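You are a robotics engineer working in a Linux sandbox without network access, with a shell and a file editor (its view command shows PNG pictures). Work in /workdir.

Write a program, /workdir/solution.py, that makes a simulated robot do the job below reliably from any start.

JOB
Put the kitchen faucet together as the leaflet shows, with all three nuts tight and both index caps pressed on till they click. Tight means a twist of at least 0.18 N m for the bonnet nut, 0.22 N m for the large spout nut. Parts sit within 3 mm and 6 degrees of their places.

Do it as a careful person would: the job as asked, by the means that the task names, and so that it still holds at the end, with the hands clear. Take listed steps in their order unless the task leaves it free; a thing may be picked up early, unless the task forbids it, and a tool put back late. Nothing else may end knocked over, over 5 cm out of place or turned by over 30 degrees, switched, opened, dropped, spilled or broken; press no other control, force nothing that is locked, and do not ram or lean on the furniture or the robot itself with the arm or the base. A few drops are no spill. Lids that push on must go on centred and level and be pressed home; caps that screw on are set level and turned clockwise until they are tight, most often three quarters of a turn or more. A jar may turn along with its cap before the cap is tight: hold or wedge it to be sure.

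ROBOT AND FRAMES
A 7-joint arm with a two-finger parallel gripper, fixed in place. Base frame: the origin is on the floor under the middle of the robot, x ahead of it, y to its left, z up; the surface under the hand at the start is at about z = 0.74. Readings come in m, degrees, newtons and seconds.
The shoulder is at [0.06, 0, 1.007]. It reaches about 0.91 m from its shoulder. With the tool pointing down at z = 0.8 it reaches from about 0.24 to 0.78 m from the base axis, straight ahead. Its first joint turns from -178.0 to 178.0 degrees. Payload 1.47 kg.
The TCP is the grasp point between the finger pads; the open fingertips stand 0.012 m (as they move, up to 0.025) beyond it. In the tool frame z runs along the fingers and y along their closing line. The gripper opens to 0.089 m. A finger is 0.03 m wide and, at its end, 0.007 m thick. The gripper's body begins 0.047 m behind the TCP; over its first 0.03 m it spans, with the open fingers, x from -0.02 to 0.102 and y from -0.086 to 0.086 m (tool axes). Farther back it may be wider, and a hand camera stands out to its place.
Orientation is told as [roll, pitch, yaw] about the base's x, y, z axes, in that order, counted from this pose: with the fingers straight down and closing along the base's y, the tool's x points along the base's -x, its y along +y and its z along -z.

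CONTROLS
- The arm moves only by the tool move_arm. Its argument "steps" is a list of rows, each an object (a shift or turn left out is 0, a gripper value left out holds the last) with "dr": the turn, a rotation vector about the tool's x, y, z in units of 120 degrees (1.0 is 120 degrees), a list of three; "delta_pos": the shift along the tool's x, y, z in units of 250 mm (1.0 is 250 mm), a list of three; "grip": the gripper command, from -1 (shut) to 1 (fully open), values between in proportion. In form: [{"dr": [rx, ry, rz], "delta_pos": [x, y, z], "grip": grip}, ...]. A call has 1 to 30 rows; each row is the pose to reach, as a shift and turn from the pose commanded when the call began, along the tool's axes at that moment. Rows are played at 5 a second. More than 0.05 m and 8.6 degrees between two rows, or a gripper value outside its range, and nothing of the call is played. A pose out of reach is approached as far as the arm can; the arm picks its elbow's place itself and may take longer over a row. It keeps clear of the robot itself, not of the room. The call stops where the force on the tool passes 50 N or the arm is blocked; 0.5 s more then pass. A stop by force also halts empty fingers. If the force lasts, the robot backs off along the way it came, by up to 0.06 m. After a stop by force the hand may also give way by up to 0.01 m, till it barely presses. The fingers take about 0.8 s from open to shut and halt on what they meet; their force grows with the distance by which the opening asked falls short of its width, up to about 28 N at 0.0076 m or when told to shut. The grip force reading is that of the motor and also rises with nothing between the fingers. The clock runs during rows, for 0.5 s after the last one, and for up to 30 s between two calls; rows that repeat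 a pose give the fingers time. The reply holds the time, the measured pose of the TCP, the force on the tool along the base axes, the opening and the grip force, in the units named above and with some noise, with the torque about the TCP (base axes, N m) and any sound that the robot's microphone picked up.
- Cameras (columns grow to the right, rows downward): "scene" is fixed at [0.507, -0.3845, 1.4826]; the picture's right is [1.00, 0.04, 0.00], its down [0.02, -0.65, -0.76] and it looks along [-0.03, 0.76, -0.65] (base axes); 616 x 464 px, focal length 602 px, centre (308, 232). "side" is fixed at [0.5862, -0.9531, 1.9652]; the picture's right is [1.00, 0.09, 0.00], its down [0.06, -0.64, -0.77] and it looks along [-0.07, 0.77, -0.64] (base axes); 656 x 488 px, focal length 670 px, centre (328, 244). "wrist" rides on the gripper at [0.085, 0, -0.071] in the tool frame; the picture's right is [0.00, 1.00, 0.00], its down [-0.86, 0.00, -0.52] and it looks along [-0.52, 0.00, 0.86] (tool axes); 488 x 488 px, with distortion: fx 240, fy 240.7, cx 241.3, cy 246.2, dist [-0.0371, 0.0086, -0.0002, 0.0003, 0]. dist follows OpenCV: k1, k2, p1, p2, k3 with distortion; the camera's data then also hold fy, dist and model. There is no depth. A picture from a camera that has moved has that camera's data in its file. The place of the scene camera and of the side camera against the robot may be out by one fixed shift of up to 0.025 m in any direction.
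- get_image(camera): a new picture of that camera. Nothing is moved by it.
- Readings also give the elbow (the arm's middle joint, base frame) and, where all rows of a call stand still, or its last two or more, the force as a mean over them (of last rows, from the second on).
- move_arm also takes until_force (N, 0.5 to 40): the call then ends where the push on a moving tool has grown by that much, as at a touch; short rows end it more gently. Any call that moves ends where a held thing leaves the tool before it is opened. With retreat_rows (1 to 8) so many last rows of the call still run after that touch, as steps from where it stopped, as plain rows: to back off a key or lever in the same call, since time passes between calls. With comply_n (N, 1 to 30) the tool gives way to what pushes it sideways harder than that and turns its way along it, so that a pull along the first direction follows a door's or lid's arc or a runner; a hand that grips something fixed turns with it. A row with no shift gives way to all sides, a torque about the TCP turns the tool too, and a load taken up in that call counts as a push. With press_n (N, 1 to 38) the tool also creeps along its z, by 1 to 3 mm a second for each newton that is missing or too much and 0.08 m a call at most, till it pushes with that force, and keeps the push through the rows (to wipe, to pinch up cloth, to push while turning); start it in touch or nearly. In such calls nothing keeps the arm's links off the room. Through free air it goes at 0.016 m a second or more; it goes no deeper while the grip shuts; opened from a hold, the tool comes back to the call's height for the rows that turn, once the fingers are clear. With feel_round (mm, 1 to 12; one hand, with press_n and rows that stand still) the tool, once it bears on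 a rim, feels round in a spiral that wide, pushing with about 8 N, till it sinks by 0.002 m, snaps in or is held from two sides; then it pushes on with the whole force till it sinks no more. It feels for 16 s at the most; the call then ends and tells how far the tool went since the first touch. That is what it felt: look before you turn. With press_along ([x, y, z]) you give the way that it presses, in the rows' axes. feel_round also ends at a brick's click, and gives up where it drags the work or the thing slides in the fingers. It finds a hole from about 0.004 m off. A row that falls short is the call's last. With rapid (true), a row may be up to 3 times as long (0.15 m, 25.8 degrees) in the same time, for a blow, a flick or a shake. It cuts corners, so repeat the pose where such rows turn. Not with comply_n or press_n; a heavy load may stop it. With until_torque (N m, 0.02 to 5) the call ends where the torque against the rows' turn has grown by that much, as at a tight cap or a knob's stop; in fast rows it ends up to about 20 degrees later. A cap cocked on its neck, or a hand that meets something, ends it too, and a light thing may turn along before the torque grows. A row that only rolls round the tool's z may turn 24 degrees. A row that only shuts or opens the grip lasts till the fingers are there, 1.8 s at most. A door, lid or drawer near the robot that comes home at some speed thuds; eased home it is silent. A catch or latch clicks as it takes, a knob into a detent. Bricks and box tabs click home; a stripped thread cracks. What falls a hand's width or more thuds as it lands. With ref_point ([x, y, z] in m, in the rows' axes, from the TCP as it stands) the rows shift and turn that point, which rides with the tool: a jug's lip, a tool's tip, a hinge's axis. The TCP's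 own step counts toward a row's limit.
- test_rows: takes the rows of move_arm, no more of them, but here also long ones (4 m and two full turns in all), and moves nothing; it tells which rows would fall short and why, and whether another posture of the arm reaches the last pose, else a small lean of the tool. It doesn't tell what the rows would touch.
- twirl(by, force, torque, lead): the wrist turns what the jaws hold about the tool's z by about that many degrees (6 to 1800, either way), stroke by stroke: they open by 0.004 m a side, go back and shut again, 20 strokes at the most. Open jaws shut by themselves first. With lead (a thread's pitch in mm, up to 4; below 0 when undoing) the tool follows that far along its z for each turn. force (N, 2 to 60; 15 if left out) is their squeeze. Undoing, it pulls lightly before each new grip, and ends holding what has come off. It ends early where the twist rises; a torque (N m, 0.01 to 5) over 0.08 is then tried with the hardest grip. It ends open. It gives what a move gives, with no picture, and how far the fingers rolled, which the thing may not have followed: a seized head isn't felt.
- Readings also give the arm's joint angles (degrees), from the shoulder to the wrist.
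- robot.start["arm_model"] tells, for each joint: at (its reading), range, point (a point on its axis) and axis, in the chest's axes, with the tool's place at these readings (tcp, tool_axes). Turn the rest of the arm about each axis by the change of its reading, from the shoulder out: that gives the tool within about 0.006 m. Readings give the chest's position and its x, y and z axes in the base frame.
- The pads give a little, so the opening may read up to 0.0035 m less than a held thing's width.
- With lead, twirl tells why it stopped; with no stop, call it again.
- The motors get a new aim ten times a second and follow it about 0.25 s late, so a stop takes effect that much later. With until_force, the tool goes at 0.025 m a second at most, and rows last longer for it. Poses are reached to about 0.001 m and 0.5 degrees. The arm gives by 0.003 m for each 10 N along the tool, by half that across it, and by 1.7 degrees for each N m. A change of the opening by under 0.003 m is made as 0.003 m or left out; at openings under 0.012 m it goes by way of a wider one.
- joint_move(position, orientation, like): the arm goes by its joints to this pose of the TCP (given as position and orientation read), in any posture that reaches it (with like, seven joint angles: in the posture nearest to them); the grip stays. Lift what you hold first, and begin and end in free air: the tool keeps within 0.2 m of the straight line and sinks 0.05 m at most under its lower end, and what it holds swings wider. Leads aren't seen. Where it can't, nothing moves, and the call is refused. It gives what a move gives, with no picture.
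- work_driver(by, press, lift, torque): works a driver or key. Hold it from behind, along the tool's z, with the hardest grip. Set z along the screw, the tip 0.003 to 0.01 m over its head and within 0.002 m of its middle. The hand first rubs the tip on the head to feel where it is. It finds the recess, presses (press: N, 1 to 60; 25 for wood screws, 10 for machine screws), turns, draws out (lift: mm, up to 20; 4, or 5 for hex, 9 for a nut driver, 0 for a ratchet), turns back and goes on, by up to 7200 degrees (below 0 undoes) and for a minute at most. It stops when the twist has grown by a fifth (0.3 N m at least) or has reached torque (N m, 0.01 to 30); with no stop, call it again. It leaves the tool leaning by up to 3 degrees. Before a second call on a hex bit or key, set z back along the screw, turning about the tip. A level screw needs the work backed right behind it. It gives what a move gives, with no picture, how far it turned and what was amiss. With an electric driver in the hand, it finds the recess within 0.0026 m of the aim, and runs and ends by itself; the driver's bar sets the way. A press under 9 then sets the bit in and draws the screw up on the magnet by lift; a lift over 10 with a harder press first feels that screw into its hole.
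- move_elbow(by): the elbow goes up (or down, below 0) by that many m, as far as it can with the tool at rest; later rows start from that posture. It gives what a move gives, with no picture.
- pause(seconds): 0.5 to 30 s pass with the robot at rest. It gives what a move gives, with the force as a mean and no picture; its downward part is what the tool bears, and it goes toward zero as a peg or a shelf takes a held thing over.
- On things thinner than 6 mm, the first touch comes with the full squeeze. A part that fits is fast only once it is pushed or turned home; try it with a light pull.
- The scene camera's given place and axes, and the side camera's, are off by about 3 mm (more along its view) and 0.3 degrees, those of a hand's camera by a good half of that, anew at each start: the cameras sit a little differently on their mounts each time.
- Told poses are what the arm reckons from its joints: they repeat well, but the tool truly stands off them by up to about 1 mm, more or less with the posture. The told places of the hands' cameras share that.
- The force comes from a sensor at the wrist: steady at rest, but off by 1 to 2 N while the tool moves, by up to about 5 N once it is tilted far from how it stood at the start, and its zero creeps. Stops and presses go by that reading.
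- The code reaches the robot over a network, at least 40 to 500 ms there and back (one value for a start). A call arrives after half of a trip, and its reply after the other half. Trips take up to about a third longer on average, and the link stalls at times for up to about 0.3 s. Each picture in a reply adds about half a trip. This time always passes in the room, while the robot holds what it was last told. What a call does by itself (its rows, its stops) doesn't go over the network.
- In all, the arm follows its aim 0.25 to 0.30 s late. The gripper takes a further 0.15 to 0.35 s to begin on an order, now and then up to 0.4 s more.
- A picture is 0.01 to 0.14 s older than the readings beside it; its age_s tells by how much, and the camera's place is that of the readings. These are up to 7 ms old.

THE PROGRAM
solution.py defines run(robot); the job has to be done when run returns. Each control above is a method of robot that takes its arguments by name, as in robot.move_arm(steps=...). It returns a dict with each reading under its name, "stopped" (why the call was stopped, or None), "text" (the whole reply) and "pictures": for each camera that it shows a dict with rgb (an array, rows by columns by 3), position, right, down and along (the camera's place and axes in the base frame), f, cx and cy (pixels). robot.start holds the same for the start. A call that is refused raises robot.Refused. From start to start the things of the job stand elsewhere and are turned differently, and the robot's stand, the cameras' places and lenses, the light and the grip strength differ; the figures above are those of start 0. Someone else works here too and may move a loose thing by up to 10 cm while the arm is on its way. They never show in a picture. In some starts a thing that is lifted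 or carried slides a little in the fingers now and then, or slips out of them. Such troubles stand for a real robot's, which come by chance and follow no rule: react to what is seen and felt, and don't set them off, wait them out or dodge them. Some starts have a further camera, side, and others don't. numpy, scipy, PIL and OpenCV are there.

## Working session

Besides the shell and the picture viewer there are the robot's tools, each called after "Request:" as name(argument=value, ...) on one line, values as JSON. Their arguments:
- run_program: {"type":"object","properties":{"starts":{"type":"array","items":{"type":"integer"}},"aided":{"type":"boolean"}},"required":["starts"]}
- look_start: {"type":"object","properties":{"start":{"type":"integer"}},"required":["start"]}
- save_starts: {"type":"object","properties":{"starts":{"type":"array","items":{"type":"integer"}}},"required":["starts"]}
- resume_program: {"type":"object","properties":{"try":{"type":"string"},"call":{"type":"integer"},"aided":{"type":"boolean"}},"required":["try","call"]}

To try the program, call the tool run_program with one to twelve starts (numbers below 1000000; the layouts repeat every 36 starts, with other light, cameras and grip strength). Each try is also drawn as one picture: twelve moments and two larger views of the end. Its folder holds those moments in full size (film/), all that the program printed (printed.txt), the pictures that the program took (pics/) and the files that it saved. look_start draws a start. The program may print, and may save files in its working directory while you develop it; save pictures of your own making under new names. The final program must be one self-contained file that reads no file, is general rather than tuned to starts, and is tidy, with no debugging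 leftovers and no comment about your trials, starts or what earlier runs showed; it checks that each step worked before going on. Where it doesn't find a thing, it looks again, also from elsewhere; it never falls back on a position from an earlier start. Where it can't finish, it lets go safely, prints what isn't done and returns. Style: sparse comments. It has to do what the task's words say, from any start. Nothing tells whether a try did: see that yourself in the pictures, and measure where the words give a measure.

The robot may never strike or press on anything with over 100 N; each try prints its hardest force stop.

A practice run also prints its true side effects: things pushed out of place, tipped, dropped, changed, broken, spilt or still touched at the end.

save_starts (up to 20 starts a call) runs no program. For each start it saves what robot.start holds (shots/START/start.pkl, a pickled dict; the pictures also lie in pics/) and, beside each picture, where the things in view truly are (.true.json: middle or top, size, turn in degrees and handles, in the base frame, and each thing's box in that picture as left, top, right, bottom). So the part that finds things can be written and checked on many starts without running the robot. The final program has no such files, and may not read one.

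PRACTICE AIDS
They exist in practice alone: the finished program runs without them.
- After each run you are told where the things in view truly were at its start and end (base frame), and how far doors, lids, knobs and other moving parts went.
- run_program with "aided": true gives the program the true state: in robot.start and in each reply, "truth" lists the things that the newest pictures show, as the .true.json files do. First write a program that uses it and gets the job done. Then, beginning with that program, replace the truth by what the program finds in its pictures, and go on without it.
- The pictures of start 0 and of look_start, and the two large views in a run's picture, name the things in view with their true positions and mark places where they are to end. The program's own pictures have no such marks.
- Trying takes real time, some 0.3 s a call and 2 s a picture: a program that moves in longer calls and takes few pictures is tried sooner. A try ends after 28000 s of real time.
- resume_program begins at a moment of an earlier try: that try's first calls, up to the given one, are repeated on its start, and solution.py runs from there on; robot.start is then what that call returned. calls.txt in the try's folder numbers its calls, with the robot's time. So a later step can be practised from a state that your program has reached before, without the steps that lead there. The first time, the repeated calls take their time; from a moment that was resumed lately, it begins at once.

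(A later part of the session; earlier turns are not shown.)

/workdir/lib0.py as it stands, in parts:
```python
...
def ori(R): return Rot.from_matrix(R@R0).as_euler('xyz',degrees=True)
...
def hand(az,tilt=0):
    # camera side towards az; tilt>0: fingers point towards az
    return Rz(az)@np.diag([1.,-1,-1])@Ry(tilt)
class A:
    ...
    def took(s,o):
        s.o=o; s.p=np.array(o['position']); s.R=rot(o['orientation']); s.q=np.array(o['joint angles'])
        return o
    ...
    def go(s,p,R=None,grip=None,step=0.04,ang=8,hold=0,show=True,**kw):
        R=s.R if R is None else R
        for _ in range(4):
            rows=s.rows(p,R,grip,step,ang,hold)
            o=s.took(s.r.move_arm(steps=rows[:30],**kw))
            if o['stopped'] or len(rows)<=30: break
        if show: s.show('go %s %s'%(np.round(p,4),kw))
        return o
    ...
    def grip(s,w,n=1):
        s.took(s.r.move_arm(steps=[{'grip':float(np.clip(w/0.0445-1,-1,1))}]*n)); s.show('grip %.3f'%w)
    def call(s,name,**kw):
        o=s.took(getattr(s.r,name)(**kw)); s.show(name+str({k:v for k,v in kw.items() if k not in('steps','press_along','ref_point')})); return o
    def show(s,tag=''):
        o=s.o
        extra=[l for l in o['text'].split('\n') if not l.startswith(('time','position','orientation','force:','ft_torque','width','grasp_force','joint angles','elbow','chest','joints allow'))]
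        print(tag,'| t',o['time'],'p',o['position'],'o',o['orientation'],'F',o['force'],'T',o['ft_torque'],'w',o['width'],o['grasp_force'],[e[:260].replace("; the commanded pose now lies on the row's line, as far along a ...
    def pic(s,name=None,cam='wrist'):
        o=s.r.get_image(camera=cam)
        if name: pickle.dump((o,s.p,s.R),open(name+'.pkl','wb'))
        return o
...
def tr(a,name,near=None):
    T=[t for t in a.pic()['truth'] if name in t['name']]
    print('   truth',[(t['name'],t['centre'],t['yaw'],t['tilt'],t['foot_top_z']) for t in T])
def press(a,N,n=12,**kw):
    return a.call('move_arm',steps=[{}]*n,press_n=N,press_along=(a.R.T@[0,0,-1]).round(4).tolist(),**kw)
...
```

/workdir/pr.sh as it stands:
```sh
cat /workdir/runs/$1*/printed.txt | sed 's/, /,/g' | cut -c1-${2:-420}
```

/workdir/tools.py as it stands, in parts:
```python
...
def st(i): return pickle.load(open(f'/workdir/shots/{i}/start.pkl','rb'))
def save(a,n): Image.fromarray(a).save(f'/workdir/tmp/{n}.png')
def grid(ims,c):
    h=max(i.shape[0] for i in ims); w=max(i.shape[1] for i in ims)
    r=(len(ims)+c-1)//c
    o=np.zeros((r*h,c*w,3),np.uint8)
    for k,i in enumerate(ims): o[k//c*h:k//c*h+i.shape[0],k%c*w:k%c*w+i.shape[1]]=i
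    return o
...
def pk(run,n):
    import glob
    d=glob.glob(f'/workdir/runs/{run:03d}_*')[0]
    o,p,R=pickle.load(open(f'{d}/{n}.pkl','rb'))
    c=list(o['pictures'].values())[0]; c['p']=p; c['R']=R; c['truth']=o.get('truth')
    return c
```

```bash
cd /workdir; ls; ls runs runs/012_start0 runs/012_start0/pics; cat lib0.py; cat tools.py; cat vis0.py; cat solution.py
```

```text
__pycache__
lib0.py
m1.py
m2.py
pics
pr.sh
runs
shots
solution.py
start0
tmp
tools.py
vis0.py
runs:
003_start1
004_start0
005_start0
006_start0
007_start0
008_start0
009_start0
010_start0
011_start0
012_start0

runs/012_start0:
calls.txt
film
film.png
pics
printed.txt
s0.pkl
s1.pkl
s2.pkl
s3.pkl
s4.pkl
s5.pkl
s6.pkl
s7.pkl
sc.pkl
solution.py

runs/012_start0/pics:
211_wrist.json
211_wrist.png
231_wrist.json
231_wrist.png
245_wrist.json
245_wrist.png
257_wrist.json
257_wrist.png
259_wrist.json
259_wrist.png
263_wrist.json
263_wrist.png
265_wrist.json
265_wrist.png
268_wrist.json
268_wrist.png
269_wrist.json
269_wrist.png
272_wrist.json
272_wrist.png
273_wrist.json
273_wrist.png
275_wrist.json
275_wrist.png
276_wrist.json
276_wrist.png
279_wrist.json
279_wrist.png
280_wrist.json
280_wrist.png
281_scene.json
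281_scene.png
283_wrist.json
283_wrist.png
285_wrist.json
285_wrist.png
287_wrist.json
287_wrist.png
289_wrist.json
289_wrist.png
291_wrist.json
291_wrist.png
293_wrist.json
293_wrist.png
295_wrist.json
295_wrist.png
297_wrist.json
297_wrist.png
300_wrist.json
300_wrist.png
304_wrist.json
304_wrist.png
305_wrist.json
305_wrist.png
import numpy as np, pickle, time
from scipy.spatial.transform import Rotation as Rot
R0=np.diag([-1.,1,-1])
def rot(o): return Rot.from_euler('xyz',o,degrees=True).as_matrix()@R0
def ori(R): return Rot.from_matrix(R@R0).as_euler('xyz',degrees=True)
def Rz(a): return Rot.from_euler('z',a,degrees=True).as_matrix()
def Ry(a): return Rot.from_euler('y',a,degrees=True).as_matrix()
def Rx(a): return Rot.from_euler('x',a,degrees=True).as_matrix()
def hand(az,tilt=0):
    # camera side towards az; tilt>0: fingers point towards az
    return Rz(az)@np.diag([1.,-1,-1])@Ry(tilt)
class A:
    def __init__(s,robot):
        s.r=robot; s.took(robot.start)
    def took(s,o):
        s.o=o; s.p=np.array(o['position']); s.R=rot(o['orientation']); s.q=np.array(o['joint angles'])
        return o
    def rows(s,p,R,grip=None,step=0.04,ang=8,hold=0):
        d=s.R.T@(np.array(p)-s.p); w=Rot.from_matrix(s.R.T@R).as_rotvec(degrees=True)
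        n=max(1,int(np.ceil(max(np.linalg.norm(d)/step,np.linalg.norm(w)/ang))))
        out=[]
        for k in list(range(1,n+1))+[n]*hold:
            r={'dr':(w*k/n/120).tolist(),'delta_pos':(d*k/n/.25).tolist()}
            if grip is not None: r['grip']=grip
            out.append(r)
        return out
    def go(s,p,R=None,grip=None,step=0.04,ang=8,hold=0,show=True,**kw):
        R=s.R if R is None else R
        for _ in range(4):
            rows=s.rows(p,R,grip,step,ang,hold)
            o=s.took(s.r.move_arm(steps=rows[:30],**kw))
            if o['stopped'] or len(rows)<=30: break
        if show: s.show('go %s %s'%(np.round(p,4),kw))
        return o
    def fine(s,p,R=None,show=True):
        R=s.R if R is None else R
        for k in range(4):
            s.go(p,R,hold=1,show=False)
            e=np.linalg.norm(s.p-p); a=Rot.from_matrix(s.R.T@R).magnitude()*57.3
            if e<0.0003 and a<0.2 or s.o['stopped']: break
        if show: s.show('fine %d %s'%(k,np.round(p,4)))
    def grip(s,w,n=1):
        s.took(s.r.move_arm(steps=[{'grip':float(np.clip(w/0.0445-1,-1,1))}]*n)); s.show('grip %.3f'%w)
    def call(s,name,**kw):
        o=s.took(getattr(s.r,name)(**kw)); s.show(name+str({k:v for k,v in kw.items() if k not in('steps','press_along','ref_point')})); return o
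    def show(s,tag=''):
        o=s.o
        extra=[l for l in o['text'].split('\n') if not l.startswith(('time','position','orientation','force:','ft_torque','width','grasp_force','joint angles','elbow','chest','joints allow'))]
        print(tag,'| t',o['time'],'p',o['position'],'o',o['orientation'],'F',o['force'],'T',o['ft_torque'],'w',o['width'],o['grasp_force'],[e[:260].replace("; the commanded pose now lies on the row's line, as far along as the tool got",'').replace('the force on the tool changed by as much as was asked','TOUCH') for e in extra])
    def pic(s,name=None,cam='wrist'):
        o=s.r.get_image(camera=cam)
        if name: pickle.dump((o,s.p,s.R),open(name+'.pkl','wb'))
        return o
def frame(robot):
    S=[t for t in robot.start['truth'] if 'goose' in t['name']][0]
    y=S['yaw']; an=np.radians(y); R=np.array([[np.cos(an),np.sin(an)],[-np.sin(an),np.cos(an)]])
    return y,lambda u,v,z: np.append((np.array([u,v])-[0.27,-0.1])@R+S['centre'][:2],z)
def tip(w): return 0.012+np.sqrt(0.055**2-(w/2-0.009)**2)-0.04204
def tr(a,name,near=None):
    T=[t for t in a.pic()['truth'] if name in t['name']]
    print('   truth',[(t['name'],t['centre'],t['yaw'],t['tilt'],t['foot_top_z']) for t in T])
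def press(a,N,n=12,**kw):
    return a.call('move_arm',steps=[{}]*n,press_n=N,press_along=(a.R.T@[0,0,-1]).round(4).tolist(),**kw)
def play(a,poses,show=True,**kw):
    rows=[]
    for p,R,g in poses:
        r={'delta_pos':(a.R.T@(p-a.p)/.25).tolist(),'dr':(Rot.from_matrix(a.R.T@R).as_rotvec(degrees=True)/120).tolist()}
        if g is not None: r['grip']=float(np.clip(g/.0445-1,-1,1))
        rows.append(r)
    o=a.took(a.r.move_arm(steps=rows,**kw))
    if show: a.show('play')
    return o
import pickle, json, numpy as np, cv2
from PIL import Image
def st(i): return pickle.load(open(f'/workdir/shots/{i}/start.pkl','rb'))
def save(a,n): Image.fromarray(a).save(f'/workdir/tmp/{n}.png')
def grid(ims,c):
    h=max(i.shape[0] for i in ims); w=max(i.shape[1] for i in ims)
    r=(len(ims)+c-1)//c
    o=np.zeros((r*h,c*w,3),np.uint8)
    for k,i in enumerate(ims): o[k//c*h:k//c*h+i.shape[0],k%c*w:k%c*w+i.shape[1]]=i
    return o
def up(a,s): return cv2.resize(a,None,fx=s,fy=s,interpolation=cv2.INTER_CUBIC)
def truth(i):
    T={}
    import glob
    for f in sorted(glob.glob(f'/workdir/shots/{i}/pics/*.true.json')):
        for t in json.load(open(f))['things']:
            T[(t['name'],tuple(t['centre']))]=t
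    return list(T.values())
def pk(run,n):
    import glob
    d=glob.glob(f'/workdir/runs/{run:03d}_*')[0]
    o,p,R=pickle.load(open(f'{d}/{n}.pkl','rb'))
    c=list(o['pictures'].values())[0]; c['p']=p; c['R']=R; c['truth']=o.get('truth')
    return c
import numpy as np, cv2
from scipy.spatial.transform import Rotation as Rot
from scipy.optimize import least_squares
from scipy.ndimage import map_coordinates
class View:
    def __init__(s,c):
        s.rgb=c['rgb']; s.img=cv2.GaussianBlur(c['rgb'].astype('f4'),(0,0),0.6)
        s.p0=np.array(c['position']); s.R0=Rot.from_matrix(np.c_[c['right'],c['down'],c['along']]).as_matrix()
        s.f=np.array([c['f'],c.get('fy',c['f'])]); s.c=np.array([c['cx'],c['cy']]); s.d=np.array(c.get('dist',np.zeros(5)))
        s.tp,s.tR=c.get('p'),c.get('R')
        s.set(np.zeros(6))
    def set(s,cal):
        s.p=s.p0+s.R0@cal[:3]; s.R=s.R0@Rot.from_rotvec(cal[3:]).as_matrix()
    def px(s,P):
        q=(P-s.p)@s.R; x,y=q[...,0]/q[...,2],q[...,1]/q[...,2]; r=x*x+y*y; k1,k2,p1,p2,k3=s.d
        g=1+r*(k1+r*(k2+r*k3))
        return np.stack([x*g+2*p1*x*y+p2*(r+2*x*x),y*g+p1*(r+2*y*y)+2*p2*x*y],-1)*s.f+s.c
    def ray(s,u):
        K=np.array([[s.f[0],0,s.c[0]],[0,s.f[1],s.c[1]],[0,0,1]])
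        n=cv2.undistortPoints(np.array(u,float).reshape(-1,1,2),K,s.d).reshape(-1,2)
        return np.c_[n,np.ones(len(n))]@s.R.T
    def on(s,u,z):
        d=s.ray(u); return s.p+d*((z-s.p[2])/d[:,2])[:,None]
    def flat(s,c,half,res):
        g=np.arange(-half,half,res); X,Y=np.meshgrid(g,-g)
        u=s.px(np.stack([X+c[0],Y+c[1],np.full_like(X,c[2])],-1)).astype('f4')
        return cv2.remap(s.rgb,u[...,0],u[...,1],cv2.INTER_CUBIC)
def tri(vs,us):
    A=np.zeros((3,3));b=np.zeros(3)
    for v,u in zip(vs,us):
        d=v.ray(u)[0]; d/=np.linalg.norm(d); M=np.eye(3)-np.outer(d,d); A+=M; b+=M@v.p
    return np.linalg.solve(A,b)
def circ(c,r,n=48):
    a=np.arange(n)*2*np.pi/n
    return np.array(c)+r*np.c_[np.cos(a),np.sin(a),0*a]
def edges(v,P,T,w):
    u=v.px(P); t=v.px(P+T*1e-4)-u; n=np.c_[t[:,1],-t[:,0]]; n/=np.linalg.norm(n,axis=1)[:,None]
    o=np.arange(-w-.5,w+.51,.25); S=(u[:,None]+n[:,None]*o[None,:,None])
    I=np.stack([map_coordinates(v.img[...,k],[S[...,1],S[...,0]],order=1,mode='nearest') for k in range(3)],-1)
    g=np.linalg.norm(I[:,4:]-I[:,:-4],axis=2); oo=o[2:-2]
    k=np.argmax(g*np.exp(-.5*(oo/w)**2),1); i=np.arange(len(k))
    m=np.maximum(g-.7*g[i,k][:,None],0)*(abs(oo[None]-oo[k][:,None])<=.8)
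    off=(m*oo).sum(1)/(m.sum(1)+1e-9)
    ok=(g[i,k]>8)&(u.min(1)>3)&(u.max(1)<484)
    return u+n*off[:,None],n,ok*np.minimum(g[i,k]/25,1)
import sys; sys.path.insert(0,'/workdir')
from lib0 import *
HOT,MID,COLD=np.array([0.4693,0.4001]),np.array([0.5410,0.3285]),np.array([0.6128,0.2564])
def run(robot):
    a=A(robot); y=-45
    a.go([*a.p[:2],.95],show=False)
    # nut yaw -22 -> flats at az -22+90+60k
    t=15
    def P(az,z=.8235): R=hand(az,t); return np.r_[MID,z]-R[:,2]*(tip(.045)-.008),R
    az0=68
    p,R=P(az0); a.go([*p[:2],.95],R,grip=.064/.0445-1,show=False); a.go(p+[0,0,.03],R,hold=1,show=False); a.go(p,R,until_force=4); a.go(p,R,hold=1)
    for k in range(14):
        a.grip(0)
        o=play(a,[(*P(az0-d),None) for d in np.arange(7.5,61,7.5)],until_torque=.15)
        if o['stopped']: break
        a.grip(.064) ; play(a,[(*P(az0-d),None) for d in np.arange(52.5,-1,-7.5)],show=False)
        if k%3==2: tr(a,'large')
    tr(a,'large')
    for k in range(8):
        c=np.r_[MID,.8235]; Q=Rz(-2)
        play(a,[(c+Q@(a.p-c),Q@a.R,None)]*3)
        if abs(a.o['ft_torque'][2])>.33: break
    tr(a,'large')
    a.grip(.064); a.go(a.p+[0,0,.12],show=False)
    # spout
    e=np.array([1,1])/2**.5; foot=np.array([.71,.101])+e*.0555
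    az=y+90-50; R=hand(az,60)
    g=np.r_[foot-e*.004,.865]; p=g-R[:,2]*.008
    a.go(p-R[:,2]*.09+[0,0,.03],R,grip=.05/.0445-1,hold=1); a.pic('s0')
    a.go(p-R[:,2]*.045,R,hold=1); a.pic('s1')
    a.go(p,R,until_force=4); a.grip(0); a.pic('s2'); tr(a,'goose')
    a.go(a.p+[0,0,.05],until_force=25); a.pic('s3'); tr(a,'goose')
    a.go(a.p+[0,0,.06],hold=1); a.pic('s4'); tr(a,'goose')
    Q=Rot.from_rotvec(np.radians(-2)*np.array([1,-1,0])/2**.5).as_matrix()
    off=Q@(p-np.r_[foot,.741]); R=Q@R
    a.go(np.r_[MID,.88]+off,R,hold=1); a.go(np.r_[MID,.85]+off,R,hold=1); a.pic('s5'); tr(a,'goose'); a.pic('sc','scene')
    a.go(np.r_[MID,.836]+off,R,hold=1); a.pic('s6')
    for N in (4,4,8,12,16,20,25,30):
        press(a,N,comply_n=1.5); tr(a,'goose')
    press(a,1,comply_n=1); a.grip(.05); a.go(a.p-a.R[:,2]*.08,hold=1); a.pic('s7'); tr(a,'goose')
```

View /workdir/start0/pics/000_scene.png

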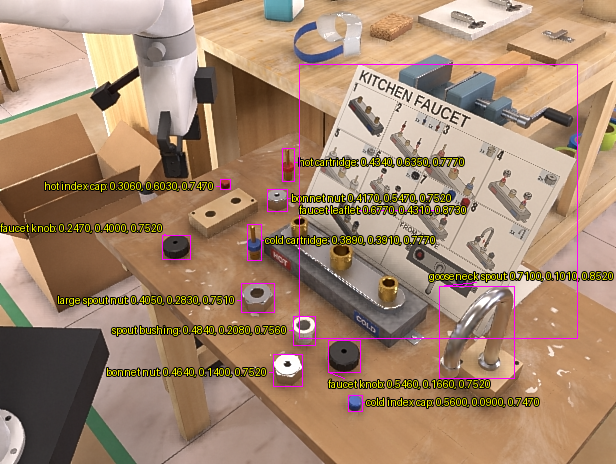

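```bash
cd /workdir; python -c "
from tools import *
ims=[pk(12,n)['rgb'] for n in ['s0','s1','s2','s4','s5','s6','s7','sc']]
save(grid(ims,4),'a')
"; ./pr.sh 012 330 | tail -45
```

```text
grip 0.000 | t 457.2 p [0.5393,0.3249,0.8382] o [0.1,15.0,-112.2] F [-6.4,-0.3,2.7] T [0.14,-0.01,0.01] w 0.0447 27.8 ['mean force: [-4.51,-0.14,2.24]']
play | t 459.5 p [0.5367,0.3284,0.8377] o [0.1,15.0,-172.0] F [-6.8,0.0,2.3] T [-0.07,0.25,0.02] w 0.0447 27.7 []
grip 0.064 | t 461.9 p [0.5367,0.3284,0.8378] o [0.1,15.0,-172.0] F [0.2,-0.5,0.6] T [0.06,0.05,0.02] w 0.0645 0.1 ['mean force: [0.2,-0.22,0.44]']
grip 0.000 | t 466.4 p [0.5394,0.3249,0.8389] o [0.1,15.3,-112.1] F [-5.6,1.3,2.5] T [0.06,0.46,0.08] w 0.0447 27.5 ['mean force: [-4.33,0.74,2.05]']
play | t 468.7 p [0.5369,0.3284,0.8384] o [-0.1,15.1,-171.7] F [-10.6,0.2,5.5] T [-0.11,0.25,-0.03] w 0.0447 28.0 []
grip 0.064 | t 470.8 p [0.537,0.3284,0.8384] o [-0.2,15.1,-171.7] F [0.2,0.1,0.4] T [-0.02,0.05,-0.01] w 0.0645 0.1 ['mean force: [0.13,-0.12,0.35]']
grip 0.000 | t 475.2 p [0.5394,0.3248,0.8381] o [-0.1,14.8,-112.3] F [-7.0,0.9,2.8] T [0.08,0.32,0.05] w 0.0447 27.5 ['mean force: [-5.93,0.43,2.52]']
play | t 476.7 p [0.5381,0.3255,0.838] o [-0.1,14.8,-130.4] F [-1.9,0.7,0.5] T [-0.02,-0.31,-0.27] w 0.0447 28.0 ['stopped in row 4: the torque grew by the amount asked; the commanded pose is now the measured one']
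   truth [('large spout nut',[0.541,0.329,0.82],-160.0,0,[0.809,0.831])]
play | t 478.3 p [0.538,0.3256,0.8379] o [-0.1,14.8,-131.2] F [-0.4,-0.9,0.8] T [0.05,0.06,0.39] w 0.0447 27.5 ['mean force: [0.53,-0.11,0.65]']
   truth [('large spout nut',[0.541,0.329,0.82],-161.0,0,[0.809,0.831])]
grip 0.064 | t 480.1 p [0.5379,0.3256,0.8379] o [0.0,14.8,-131.9] F [0.3,0.2,0.3] T [-0.03,0.05,0.0] w 0.0645 0.1 ['mean force: [0.22,0.1,0.36]']
go [0.6619 0.1448 0.944 ] {} | t 484.2 p [0.6621,0.1454,0.9444] o [-0.3,59.7,174.7] F [0.4,-0.9,0.1] T [0.07,0.06,0.11] w 0.0504 0.1 []
go [0.7007 0.1414 0.8915] {} | t 485.8 p [0.7013,0.1408,0.8916] o [-0.4,60.2,174.7] F [0.5,-0.6,0.5] T [0.05,0.1,0.08] w 0.0504 0.0 []
go [0.7395 0.138  0.869 ] {'until_force': 4} | t 488.6 p [0.7392,0.138,0.8685] o [0.7,60.2,175.7] F [0.6,-0.8,0.7] T [0.07,0.16,0.1] w 0.0504 0.0 []
grip 0.000 | t 490.6 p [0.7391,0.1411,0.8686] o [-0.5,60.3,174.8] F [1.4,2.1,0.2] T [0.31,0.03,0.06] w 0.0195 27.9 ['mean force: [1.06,0.93,0.41]']
   truth [('gooseneck spout',[0.713,0.099,0.852],-40.0,1,[0.742,0.963])]
go [0.7391 0.1411 0.9186] {'until_force': 25} | t 494.0 p [0.7394,0.1383,0.9189] o [0.5,60.2,175.5] F [0.6,-0.6,-1.7] T [0.11,0.07,0.07] w 0.0195 28.0 []
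   truth [('gooseneck spout',[0.713,0.097,0.903],-41.0,1,[0.793,1.013])]
go [0.7394 0.1383 0.9789] {} | t 495.9 p [0.7399,0.1386,0.9789] o [0.5,59.9,175.5] F [0.9,-0.6,-1.8] T [0.1,0.09,0.06] w 0.0195 27.4 []
   truth [('gooseneck spout',[0.713,0.097,0.963],-41.0,1,[0.853,1.073])]
go [0.5344 0.3294 1.0082] {} | t 499.8 p [0.5345,0.3302,1.0074] o [2.9,58.7,177.7] F [0.6,-0.6,-1.7] T [0.11,0.08,0.08] w 0.0195 28.3 []
go [0.5344 0.3294 0.9782] {} | t 501.2 p [0.5344,0.329,0.9781] o [2.8,58.8,177.1] F [0.5,-0.6,-1.9] T [0.1,0.03,0.08] w 0.0195 27.5 []
   truth [('gooseneck spout',[0.504,0.29,0.963],-45.0,1,[0.853,1.073])]
go [0.5344 0.3294 0.9642] {} | t 503.3 p [0.5347,0.3296,0.964] o [3.3,58.5,178.0] F [0.7,-0.6,-1.7] T [0.11,0.09,0.07] w 0.0195 28.6 []
move_arm{'press_n': 4,'comply_n': 1.5} | t 506.6 p [0.5342,0.3295,0.956] o [3.4,58.8,178.0] F [1.1,-0.8,2.7] T [0.08,-0.04,0.09] w 0.0195 27.9 ['mean force: [0.63,-0.7,0.75]']
   truth [('gooseneck spout',[0.505,0.29,0.941],-45.0,2,[0.83,1.051])]
move_arm{'press_n': 4,'comply_n': 1.5} | t 510.0 p [0.5344,0.3297,0.956] o [3.4,58.7,178.0] F [0.3,-1.0,2.9] T [0.05,0.01,0.08] w 0.0195 28.3 ['mean force: [0.76,-0.76,2.06]']
   truth [('gooseneck spout',[0.505,0.29,0.941],-45.0,2,[0.83,1.052])]
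move_arm{'press_n': 8,'comply_n': 1.5} | t 513.4 p [0.534,0.3295,0.9559] o [3.1,58.9,177.8] F [-0.2,-0.1,4.9] T [0.07,0.03,0.05] w 0.0195 28.3 ['mean force: [-0.23,-0.93,5.54]']
   truth [('gooseneck spout',[0.505,0.29,0.941],-45.0,2,[0.83,1.051])]
move_arm{'press_n': 12,'comply_n': 1.5} | t 516.8 p [0.534,0.33,0.9559] o [3.5,59.0,178.1] F [0.4,-0.3,9.0] T [0.05,-0.11,0.05] w 0.0195 27.6 ['mean force: [-0.17,-0.84,9.41]']
   truth [('gooseneck spout',[0.505,0.29,0.941],-45.0,2,[0.83,1.051])]
move_arm{'press_n': 16,'comply_n': 1.5} | t 520.2 p [0.5344,0.3308,0.9559] o [4.0,58.9,178.6] F [0.2,-0.3,13.8] T [0.05,-0.2,0.06] w 0.0195 28.0 ['mean force: [-0.22,-0.62,13.71]']
   truth [('gooseneck spout',[0.505,0.291,0.941],-45.0,2,[0.83,1.052])]
move_arm{'press_n': 20,'comply_n': 1.5} | t 523.5 p [0.5346,0.3308,0.9559] o [3.9,58.9,178.5] F [-1.2,-0.6,18.1] T [0.05,-0.09,0.09] w 0.0195 27.7 ['mean force: [-0.87,-0.39,17.42]']
   truth [('gooseneck spout',[0.505,0.291,0.941],-45.0,2,[0.83,1.052])]
move_arm{'press_n': 25,'comply_n': 1.5} | t 527.0 p [0.533,0.3309,0.9559] o [4.0,59.6,178.5] F [-0.8,-0.7,22.6] T [-0.04,-0.19,0.06] w 0.0195 27.3 ['mean force: [-1.21,-0.83,22.36]']
   truth [('gooseneck spout',[0.504,0.291,0.94],-45.0,3,[0.83,1.051])]
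move_arm{'press_n': 30,'comply_n': 1.5} | t 530.3 p [0.5313,0.3315,0.9549] o [4.2,59.7,178.7] F [0.1,0.1,27.8] T [-0.16,-0.15,0.07] w 0.0195 27.3 ['mean force: [-0.79,-0.34,27.36]']
   truth [('gooseneck spout',[0.501,0.293,0.94],-46.0,3,[0.83,1.05])]
move_arm{'press_n': 1,'comply_n': 1} | t 531.6 p [0.5309,0.3313,0.9549] o [4.2,59.5,178.7] F [0.0,-1.2,1.1] T [0.02,0.1,0.07] w 0.0195 28.0 ['mean force: [0.9,0.53,24.09]','stops so far: 1',"stopped in row 2: the arm was blocked (arm near the robot's body); the commanded pose is now the measured one"]
grip 0.050 | t 532.9 p [0.5323,0.3315,0.9546] o [4.1,59.7,178.6] F [0.6,-0.9,-1.5] T [0.13,0.08,0.11] w 0.0495 0.0 ['mean force: [0.41,-0.86,-0.67]','stops so far: 1']
go [0.4636 0.3389 0.9949] {} | t 535.2 p [0.4633,0.3392,0.9955] o [4.0,59.8,178.6] F [0.7,-0.3,-1.6] T [0.09,0.07,0.04] w 0.0495 0.1 ['stops so far: 1']
   truth [('gooseneck spout',[0.416,0.298,0.969],-48.0,3,[0.857,1.081])]
```

View /workdir/tmp/a.png

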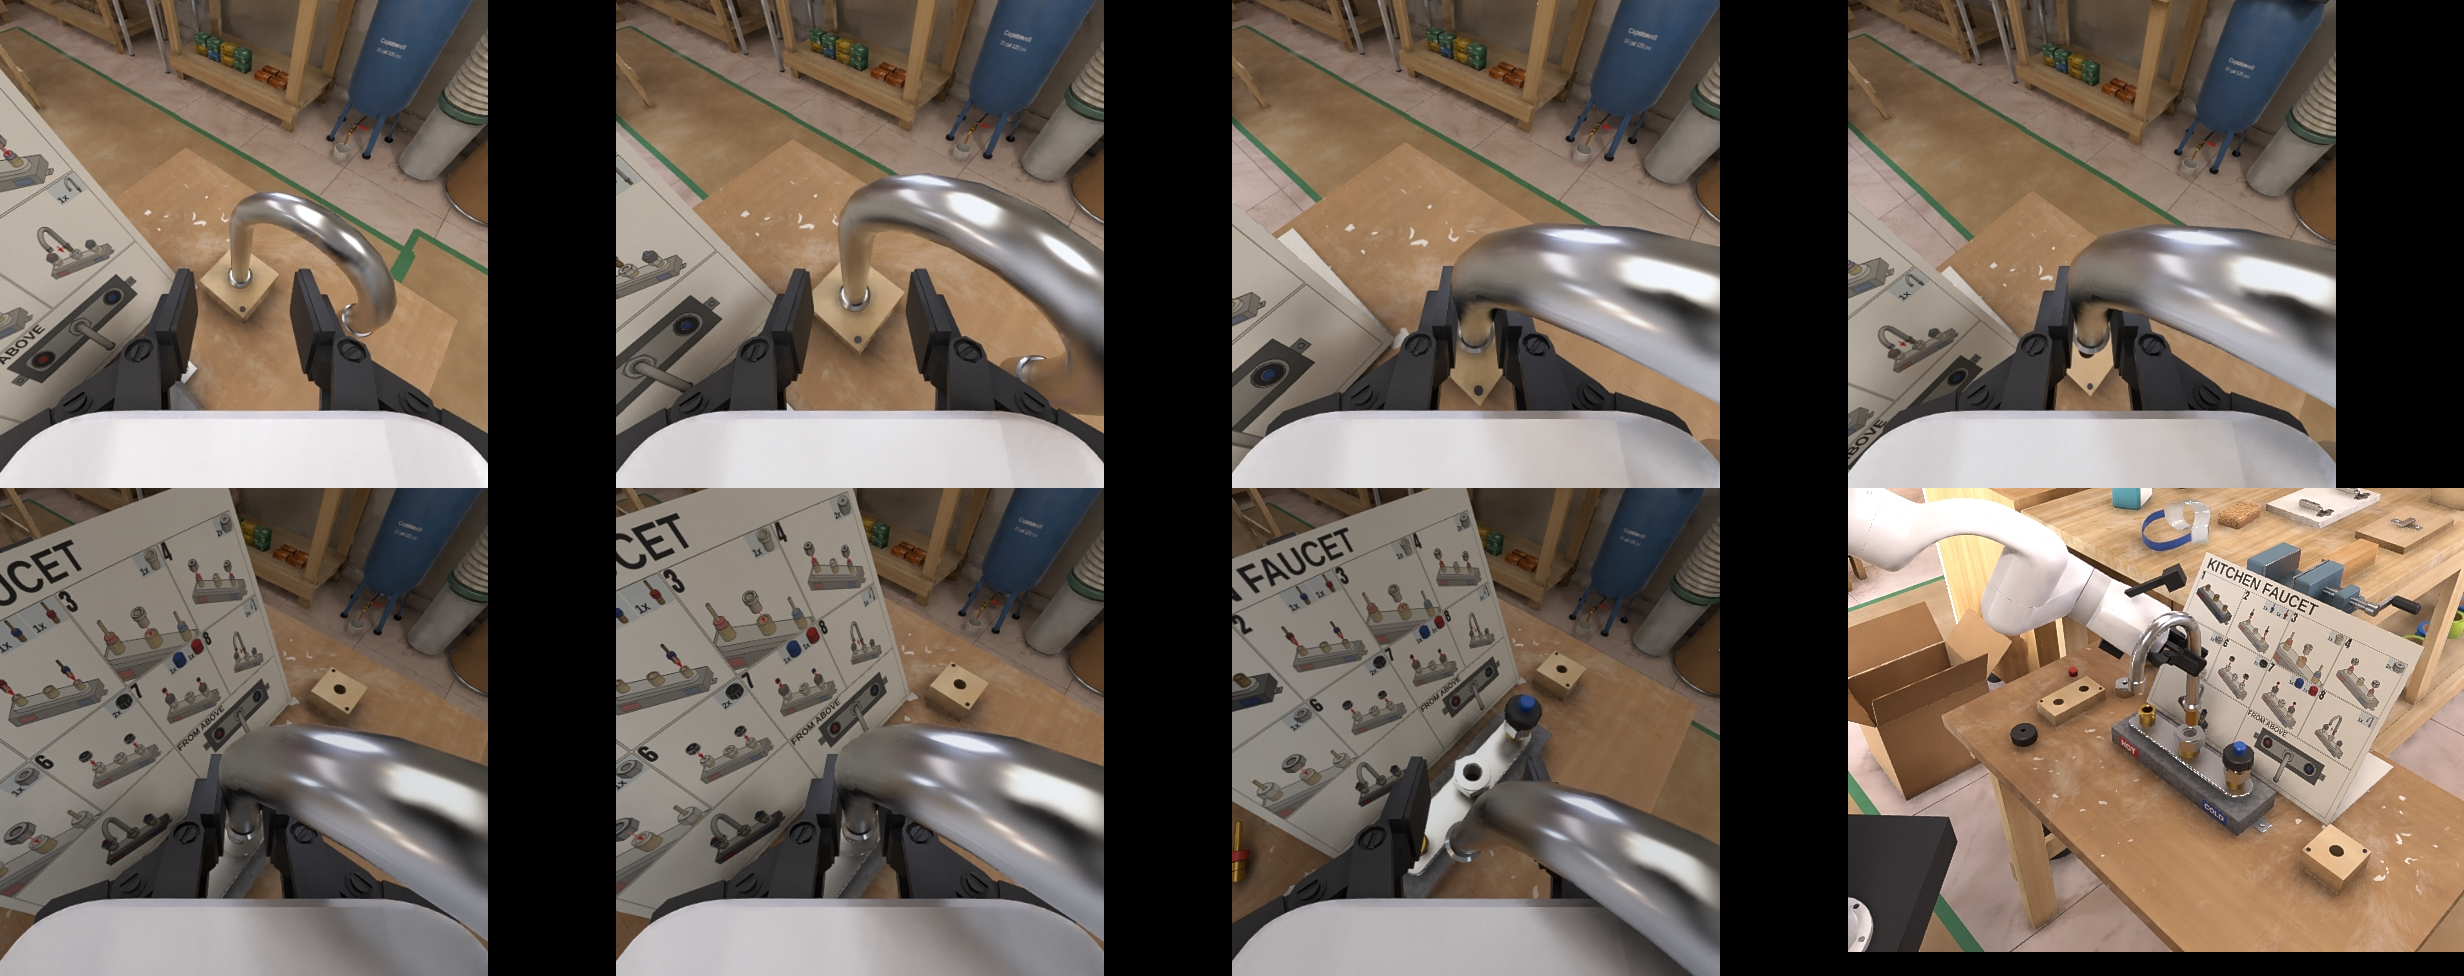

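```bash
cd /workdir; sed -n '288,300p' runs/012_start0/calls.txt | cut -c1-200; grep -n "get_image" runs/012_start0/calls.txt | tail -22 | cut -c1-100; python -c "
from tools import *
s=st(0); import pprint; pprint.pprint(s['arm_model'],width=200); print(s.keys()); print(s['pictures']['wrist'].keys())
"
```

```text
231:231 484.4 s get_image
233:233 486.0 s get_image
236:236 490.8 s get_image
237:237 491.1 s get_image
239:239 494.2 s get_image
240:240 494.4 s get_image
242:242 496.0 s get_image
243:243 496.3 s get_image
246:246 501.4 s get_image
247:247 501.7 s get_image
248:248 502.1 s get_image
250:250 503.4 s get_image
252:252 506.8 s get_image
254:254 510.2 s get_image
256:256 513.5 s get_image
258:258 516.9 s get_image
260:260 520.3 s get_image
262:262 523.8 s get_image
264:264 527.1 s get_image
266:266 530.5 s get_image
270:270 535.4 s get_image
271:271 535.7 s get_image
{'at': [50.4, -14.24, 0.77, 124.05, 0.19, 70.19, -128.93],
 'axis': [[0.0, 0.0, 1.0], [-0.7705, 0.6375, 0.0], [-0.1568, -0.1895, 0.9693], [-0.7787, 0.6274, -0.0033], [0.5911, 0.732, -0.3388], [-0.778, 0.6282, -0.0001], [0.0001, -0.0001, -1.0]],
 'point': [[0.06, 0.0, 0.0], [0.06, 0.0, 0.0], [0.0141, -0.0555, 0.284], [0.0459, -0.0159, 0.2969], [0.2647, 0.2554, 0.2538], [0.2647, 0.2554, 0.2538], [0.3124, 0.3145, 0.1568]],
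 'range': [[-175.0, 175.0], [-116.0, 118.0], [-175.0, 175.0], [-3.0, 181.0], [-175.0, 175.0], [-95.0, 178.0], [-175.0, 175.0]],
 'slides': [False, False, False, False, False, False, False],
 'tcp': [0.3125, 0.3145, 0.007],
 'tool_axes': [[-1.0, -0.0002, -0.0001], [-0.0002, 1.0, -0.0001], [0.0001, -0.0001, -1.0]]}
dict_keys(['stopped', 'text', 'time', 'position', 'orientation', 'force', 'ft_torque', 'width', 'grasp_force', 'joint angles', 'elbow', 'chest position', 'chest axes', 'pictures', 'arm_model'])
dict_keys(['position', 'right', 'down', 'along', 'f', 'cx', 'cy', 'fy', 'dist', 'model', 'age_s', 'rgb'])
```

```bash
cd /workdir; cat > solution.py <<'E'
import sys; sys.path.insert(0,'/workdir')
from lib0 import *
def run(robot):
    o=robot.pause(seconds=.5); a=A(robot); a.took(o); a.show()
    a.call('move_elbow',by=0.3); print(a.q,a.o['elbow'])
    a.go(a.p+[0,0,-.014],hold=1)
    press(a,4,comply_n=1.5); tr(a,'goose')
    a.call('move_arm',steps=[{}]*10,press_n=10,feel_round=6,press_along=(a.R.T@[0,0,-1]).round(4).tolist()); tr(a,'goose')
    for N in (8,12,16,20,25,30):
        press(a,N,comply_n=1.5); tr(a,'goose')
    press(a,1,comply_n=1); a.grip(.05); tr(a,'goose'); a.go(a.p-a.R[:,2]*.08,hold=1); a.pic('s7'); tr(a,'goose'); a.pic('sc','scene')
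    a.go(a.p+[-.05,-.1,.1],hold=1)
    for k,(az,t,w) in enumerate([(0,0,.089),(0,0,.02),(90,0,.089),(90,0,.05),(90,0,.02),(-90,0,.05)]):
        if k==0: a.call('joint_move',position=[.5,-.05,1.02],orientation=ori(hand(0,0)).tolist(),like=[0,0,0,100,0,90,0])
        a.go([.5,-.05,1.02],hand(az,t),grip=w/.0445-1,hold=3); a.pic('h%d'%k,'scene'); print(a.q,a.o['elbow'])
E
```

```text
(no output)
```

Request:
resume_program(try="012_start0", call=248, aided=true)

```text
start 0: the program ran to its end; ended at 570 s after 40 calls; force stops 0; side effects: none; picture: runs/013_start0/film.png
truly, at the start (base frame, m): hot cartridge middle [0.434, 0.635, 0.777], turned -82.0 degrees; faucet knob middle [0.247, 0.4, 0.752], turned -109.0 degrees; cold cartridge middle [0.389, 0.391, 0.777], turned -98.0 degrees; faucet knob middle [0.546, 0.166, 0.752], turned 4.0 degrees; spout bushing middle [0.484, 0.208, 0.756], turned 122.0 degrees; gooseneck spout middle [0.71, 0.101, 0.852], turned -45.0 degrees; bonnet nut middle [0.417, 0.547, 0.752], turned -176.0 degrees; hot index cap middle [0.306, 0.603, 0.747], turned 79.0 degrees; bonnet nut middle [0.464, 0.14, 0.752], turned -40.0 degrees; cold index cap middle [0.56, 0.09, 0.747], turned -165.0 degrees; large spout nut middle [0.405, 0.283, 0.751], turned -150.0 degrees; faucet leaflet middle [0.677, 0.431, 0.873], turned -45.0 degrees
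truly, at the end (base frame, m): hot cartridge middle [0.481, 0.642, 0.755], turned -81.0 degrees; faucet knob middle [0.247, 0.4, 0.752], turned -109.0 degrees; faucet knob middle [0.613, 0.257, 0.845], turned 9.0 degrees; spout bushing middle [0.541, 0.329, 0.812], turned 122.0 degrees; gooseneck spout middle [0.503, 0.284, 0.904], turned -42.0 degrees; bonnet nut middle [0.417, 0.547, 0.752], turned -176.0 degrees; hot index cap middle [0.306, 0.603, 0.747], turned 79.0 degrees; bonnet nut middle [0.613, 0.257, 0.821], turned -54.0 degrees; cold index cap middle [0.613, 0.257, 0.865], turned -169.0 degrees; large spout nut middle [0.541, 0.329, 0.82], turned -162.0 degrees
truly, parts that move: vise jaw slides from 0 (shut) to 33 (open) mm: 0 at the start, 0 to 0 on the way, 0 at the end
1, 'comply_n': 1} | t 541.6 p [0.5323, 0.3315, 0.9215] o [2.5, 58.1, 177.2] F [1.4, 1.5, -0.4] T [0.38, -0.04, 0.1] w 0.0195 27.9 ['mean force: [2.89, 1.36, 1.6]']
grip 0.050 | t 543.1 p [0.5323, 0.3307, 0.9203] o [3.4, 58.1, 177.9] F [0.9, -0.4, 0.4] T [0.05, 0.13, 0.05] w 0.0495 0.0 ['mean force: [0.76, -0.16, 0.58]']
   truth [('gooseneck spout', [0.503, 0.284, 0.904], -42.0, 3, [0.791, 1.016])]
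go [0.4647 0.3379 0.9625] {} | t 544.7 p [0.4652, 0.3382, 0.9625] o [3.3, 58.1, 178.0] F [0.8, -0.5, 0.2] T [0.05, 0.1, 0.05] w 0.0495 0.2 []
   truth [('gooseneck spout', [0.503, 0.284, 0.904], -42.0, 3, [0.791, 1.016])]
go [0.4152 0.2382 1.0625] {} | t 547.5 p [0.4154, 0.2379, 1.0632] o [2.8, 57.8, 177.4] F [0.6, -0.7, 0.5] T [0.07, 0.14, 0.08] w 0.0495 0.1 []
joint_move{'position': [0.5, -0.05, 1.02], 'orientation': [0.0, 0.0, 180.0], 'like': [0, 0, 0, 100, 0, 90, 0]} | t 550.7 p [0.5001, -0.0502, 1.0199] o [-0.1, 0.0, 179.9] F [-0.1, 0.0, 0.3] T [-0.01, -0.01, 0.0] w 0.0495 0.0 []
go [ 0.5  -0.05  1.02] {} | t 552.2 p [0.5001, -0.0497, 1.0198] o [0.0, 0.0, 180.0] F [0.1, 0.0, 0.3] T [-0.01, 0.02, 0.0] w 0.0888 0.0 ['mean force: [0.09, 0.03, 0.41]']
[-5.400e+00 -6.700e+00 -1.100e+00  1.155e+02 -1.000e-01  7.120e+01
 -6.300e+00] [0.0779, -0.003, 1.3042]
go [ 0.5  -0.05  1.02] {} | t 555.0 p [0.4995, -0.0499, 1.0199] o [0.0, 0.0, 180.0] F [0.2, 0.0, 0.5] T [-0.01, 0.03, 0.01] w 0.0195 0.0 ['mean force: [0.15, -0.01, 0.51]']
[-5.400e+00 -6.900e+00 -1.100e+00  1.157e+02 -1.000e-01  7.120e+01
 -6.300e+00] [0.0771, -0.003, 1.3041]
go [ 0.5  -0.05  1.02] {} | t 559.0 p [0.4999, -0.0504, 1.02] o [0.0, 0.0, -89.9] F [0.3, 0.2, 0.6] T [-0.04, 0.05, 0.01] w 0.0885 0.1 ['mean force: [0.21, 0.08, 0.51]']
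[ -0.6  -6.8  -5.6 115.6  -0.7  71.1 -96. ] [0.0771, -0.0049, 1.304]
go [ 0.5  -0.05  1.02] {} | t 560.8 p [0.4999, -0.0504, 1.02] o [0.0, 0.0, -90.0] F [0.3, -0.1, 0.5] T [0.02, 0.05, 0.01] w 0.0504 0.0 ['mean force: [0.15, 0.15, 0.51]']
[ -0.6  -6.8  -5.6 115.6  -0.7  71.1 -96. ] [0.0771, -0.0049, 1.304]
go [ 0.5  -0.05  1.02] {} | t 563.2 p [0.4999, -0.0494, 1.02] o [0.0, 0.0, -90.0] F [0.3, -0.3, 0.8] T [0.05, 0.04, 0.01] w 0.0204 0.1 ['mean force: [0.22, 0.0, 0.61]']
[ -0.6  -6.8  -5.5 115.7  -0.7  71.1 -95.9] [0.0771, -0.0049, 1.304]
go [ 0.5  -0.05  1.02] {} | t 569.4 p [0.5004, -0.0504, 1.0202] o [0.0, 0.0, 90.1] F [0.1, 0.2, 0.5] T [-0.03, 0.02, 0.0] w 0.0504 0.1 ['mean force: [0.19, 0.06, 0.42]']
[ -9.4  -6.7   2.7 115.5   0.4  71.2  83.1] [0.0779, 0.0, 1.3041]
```

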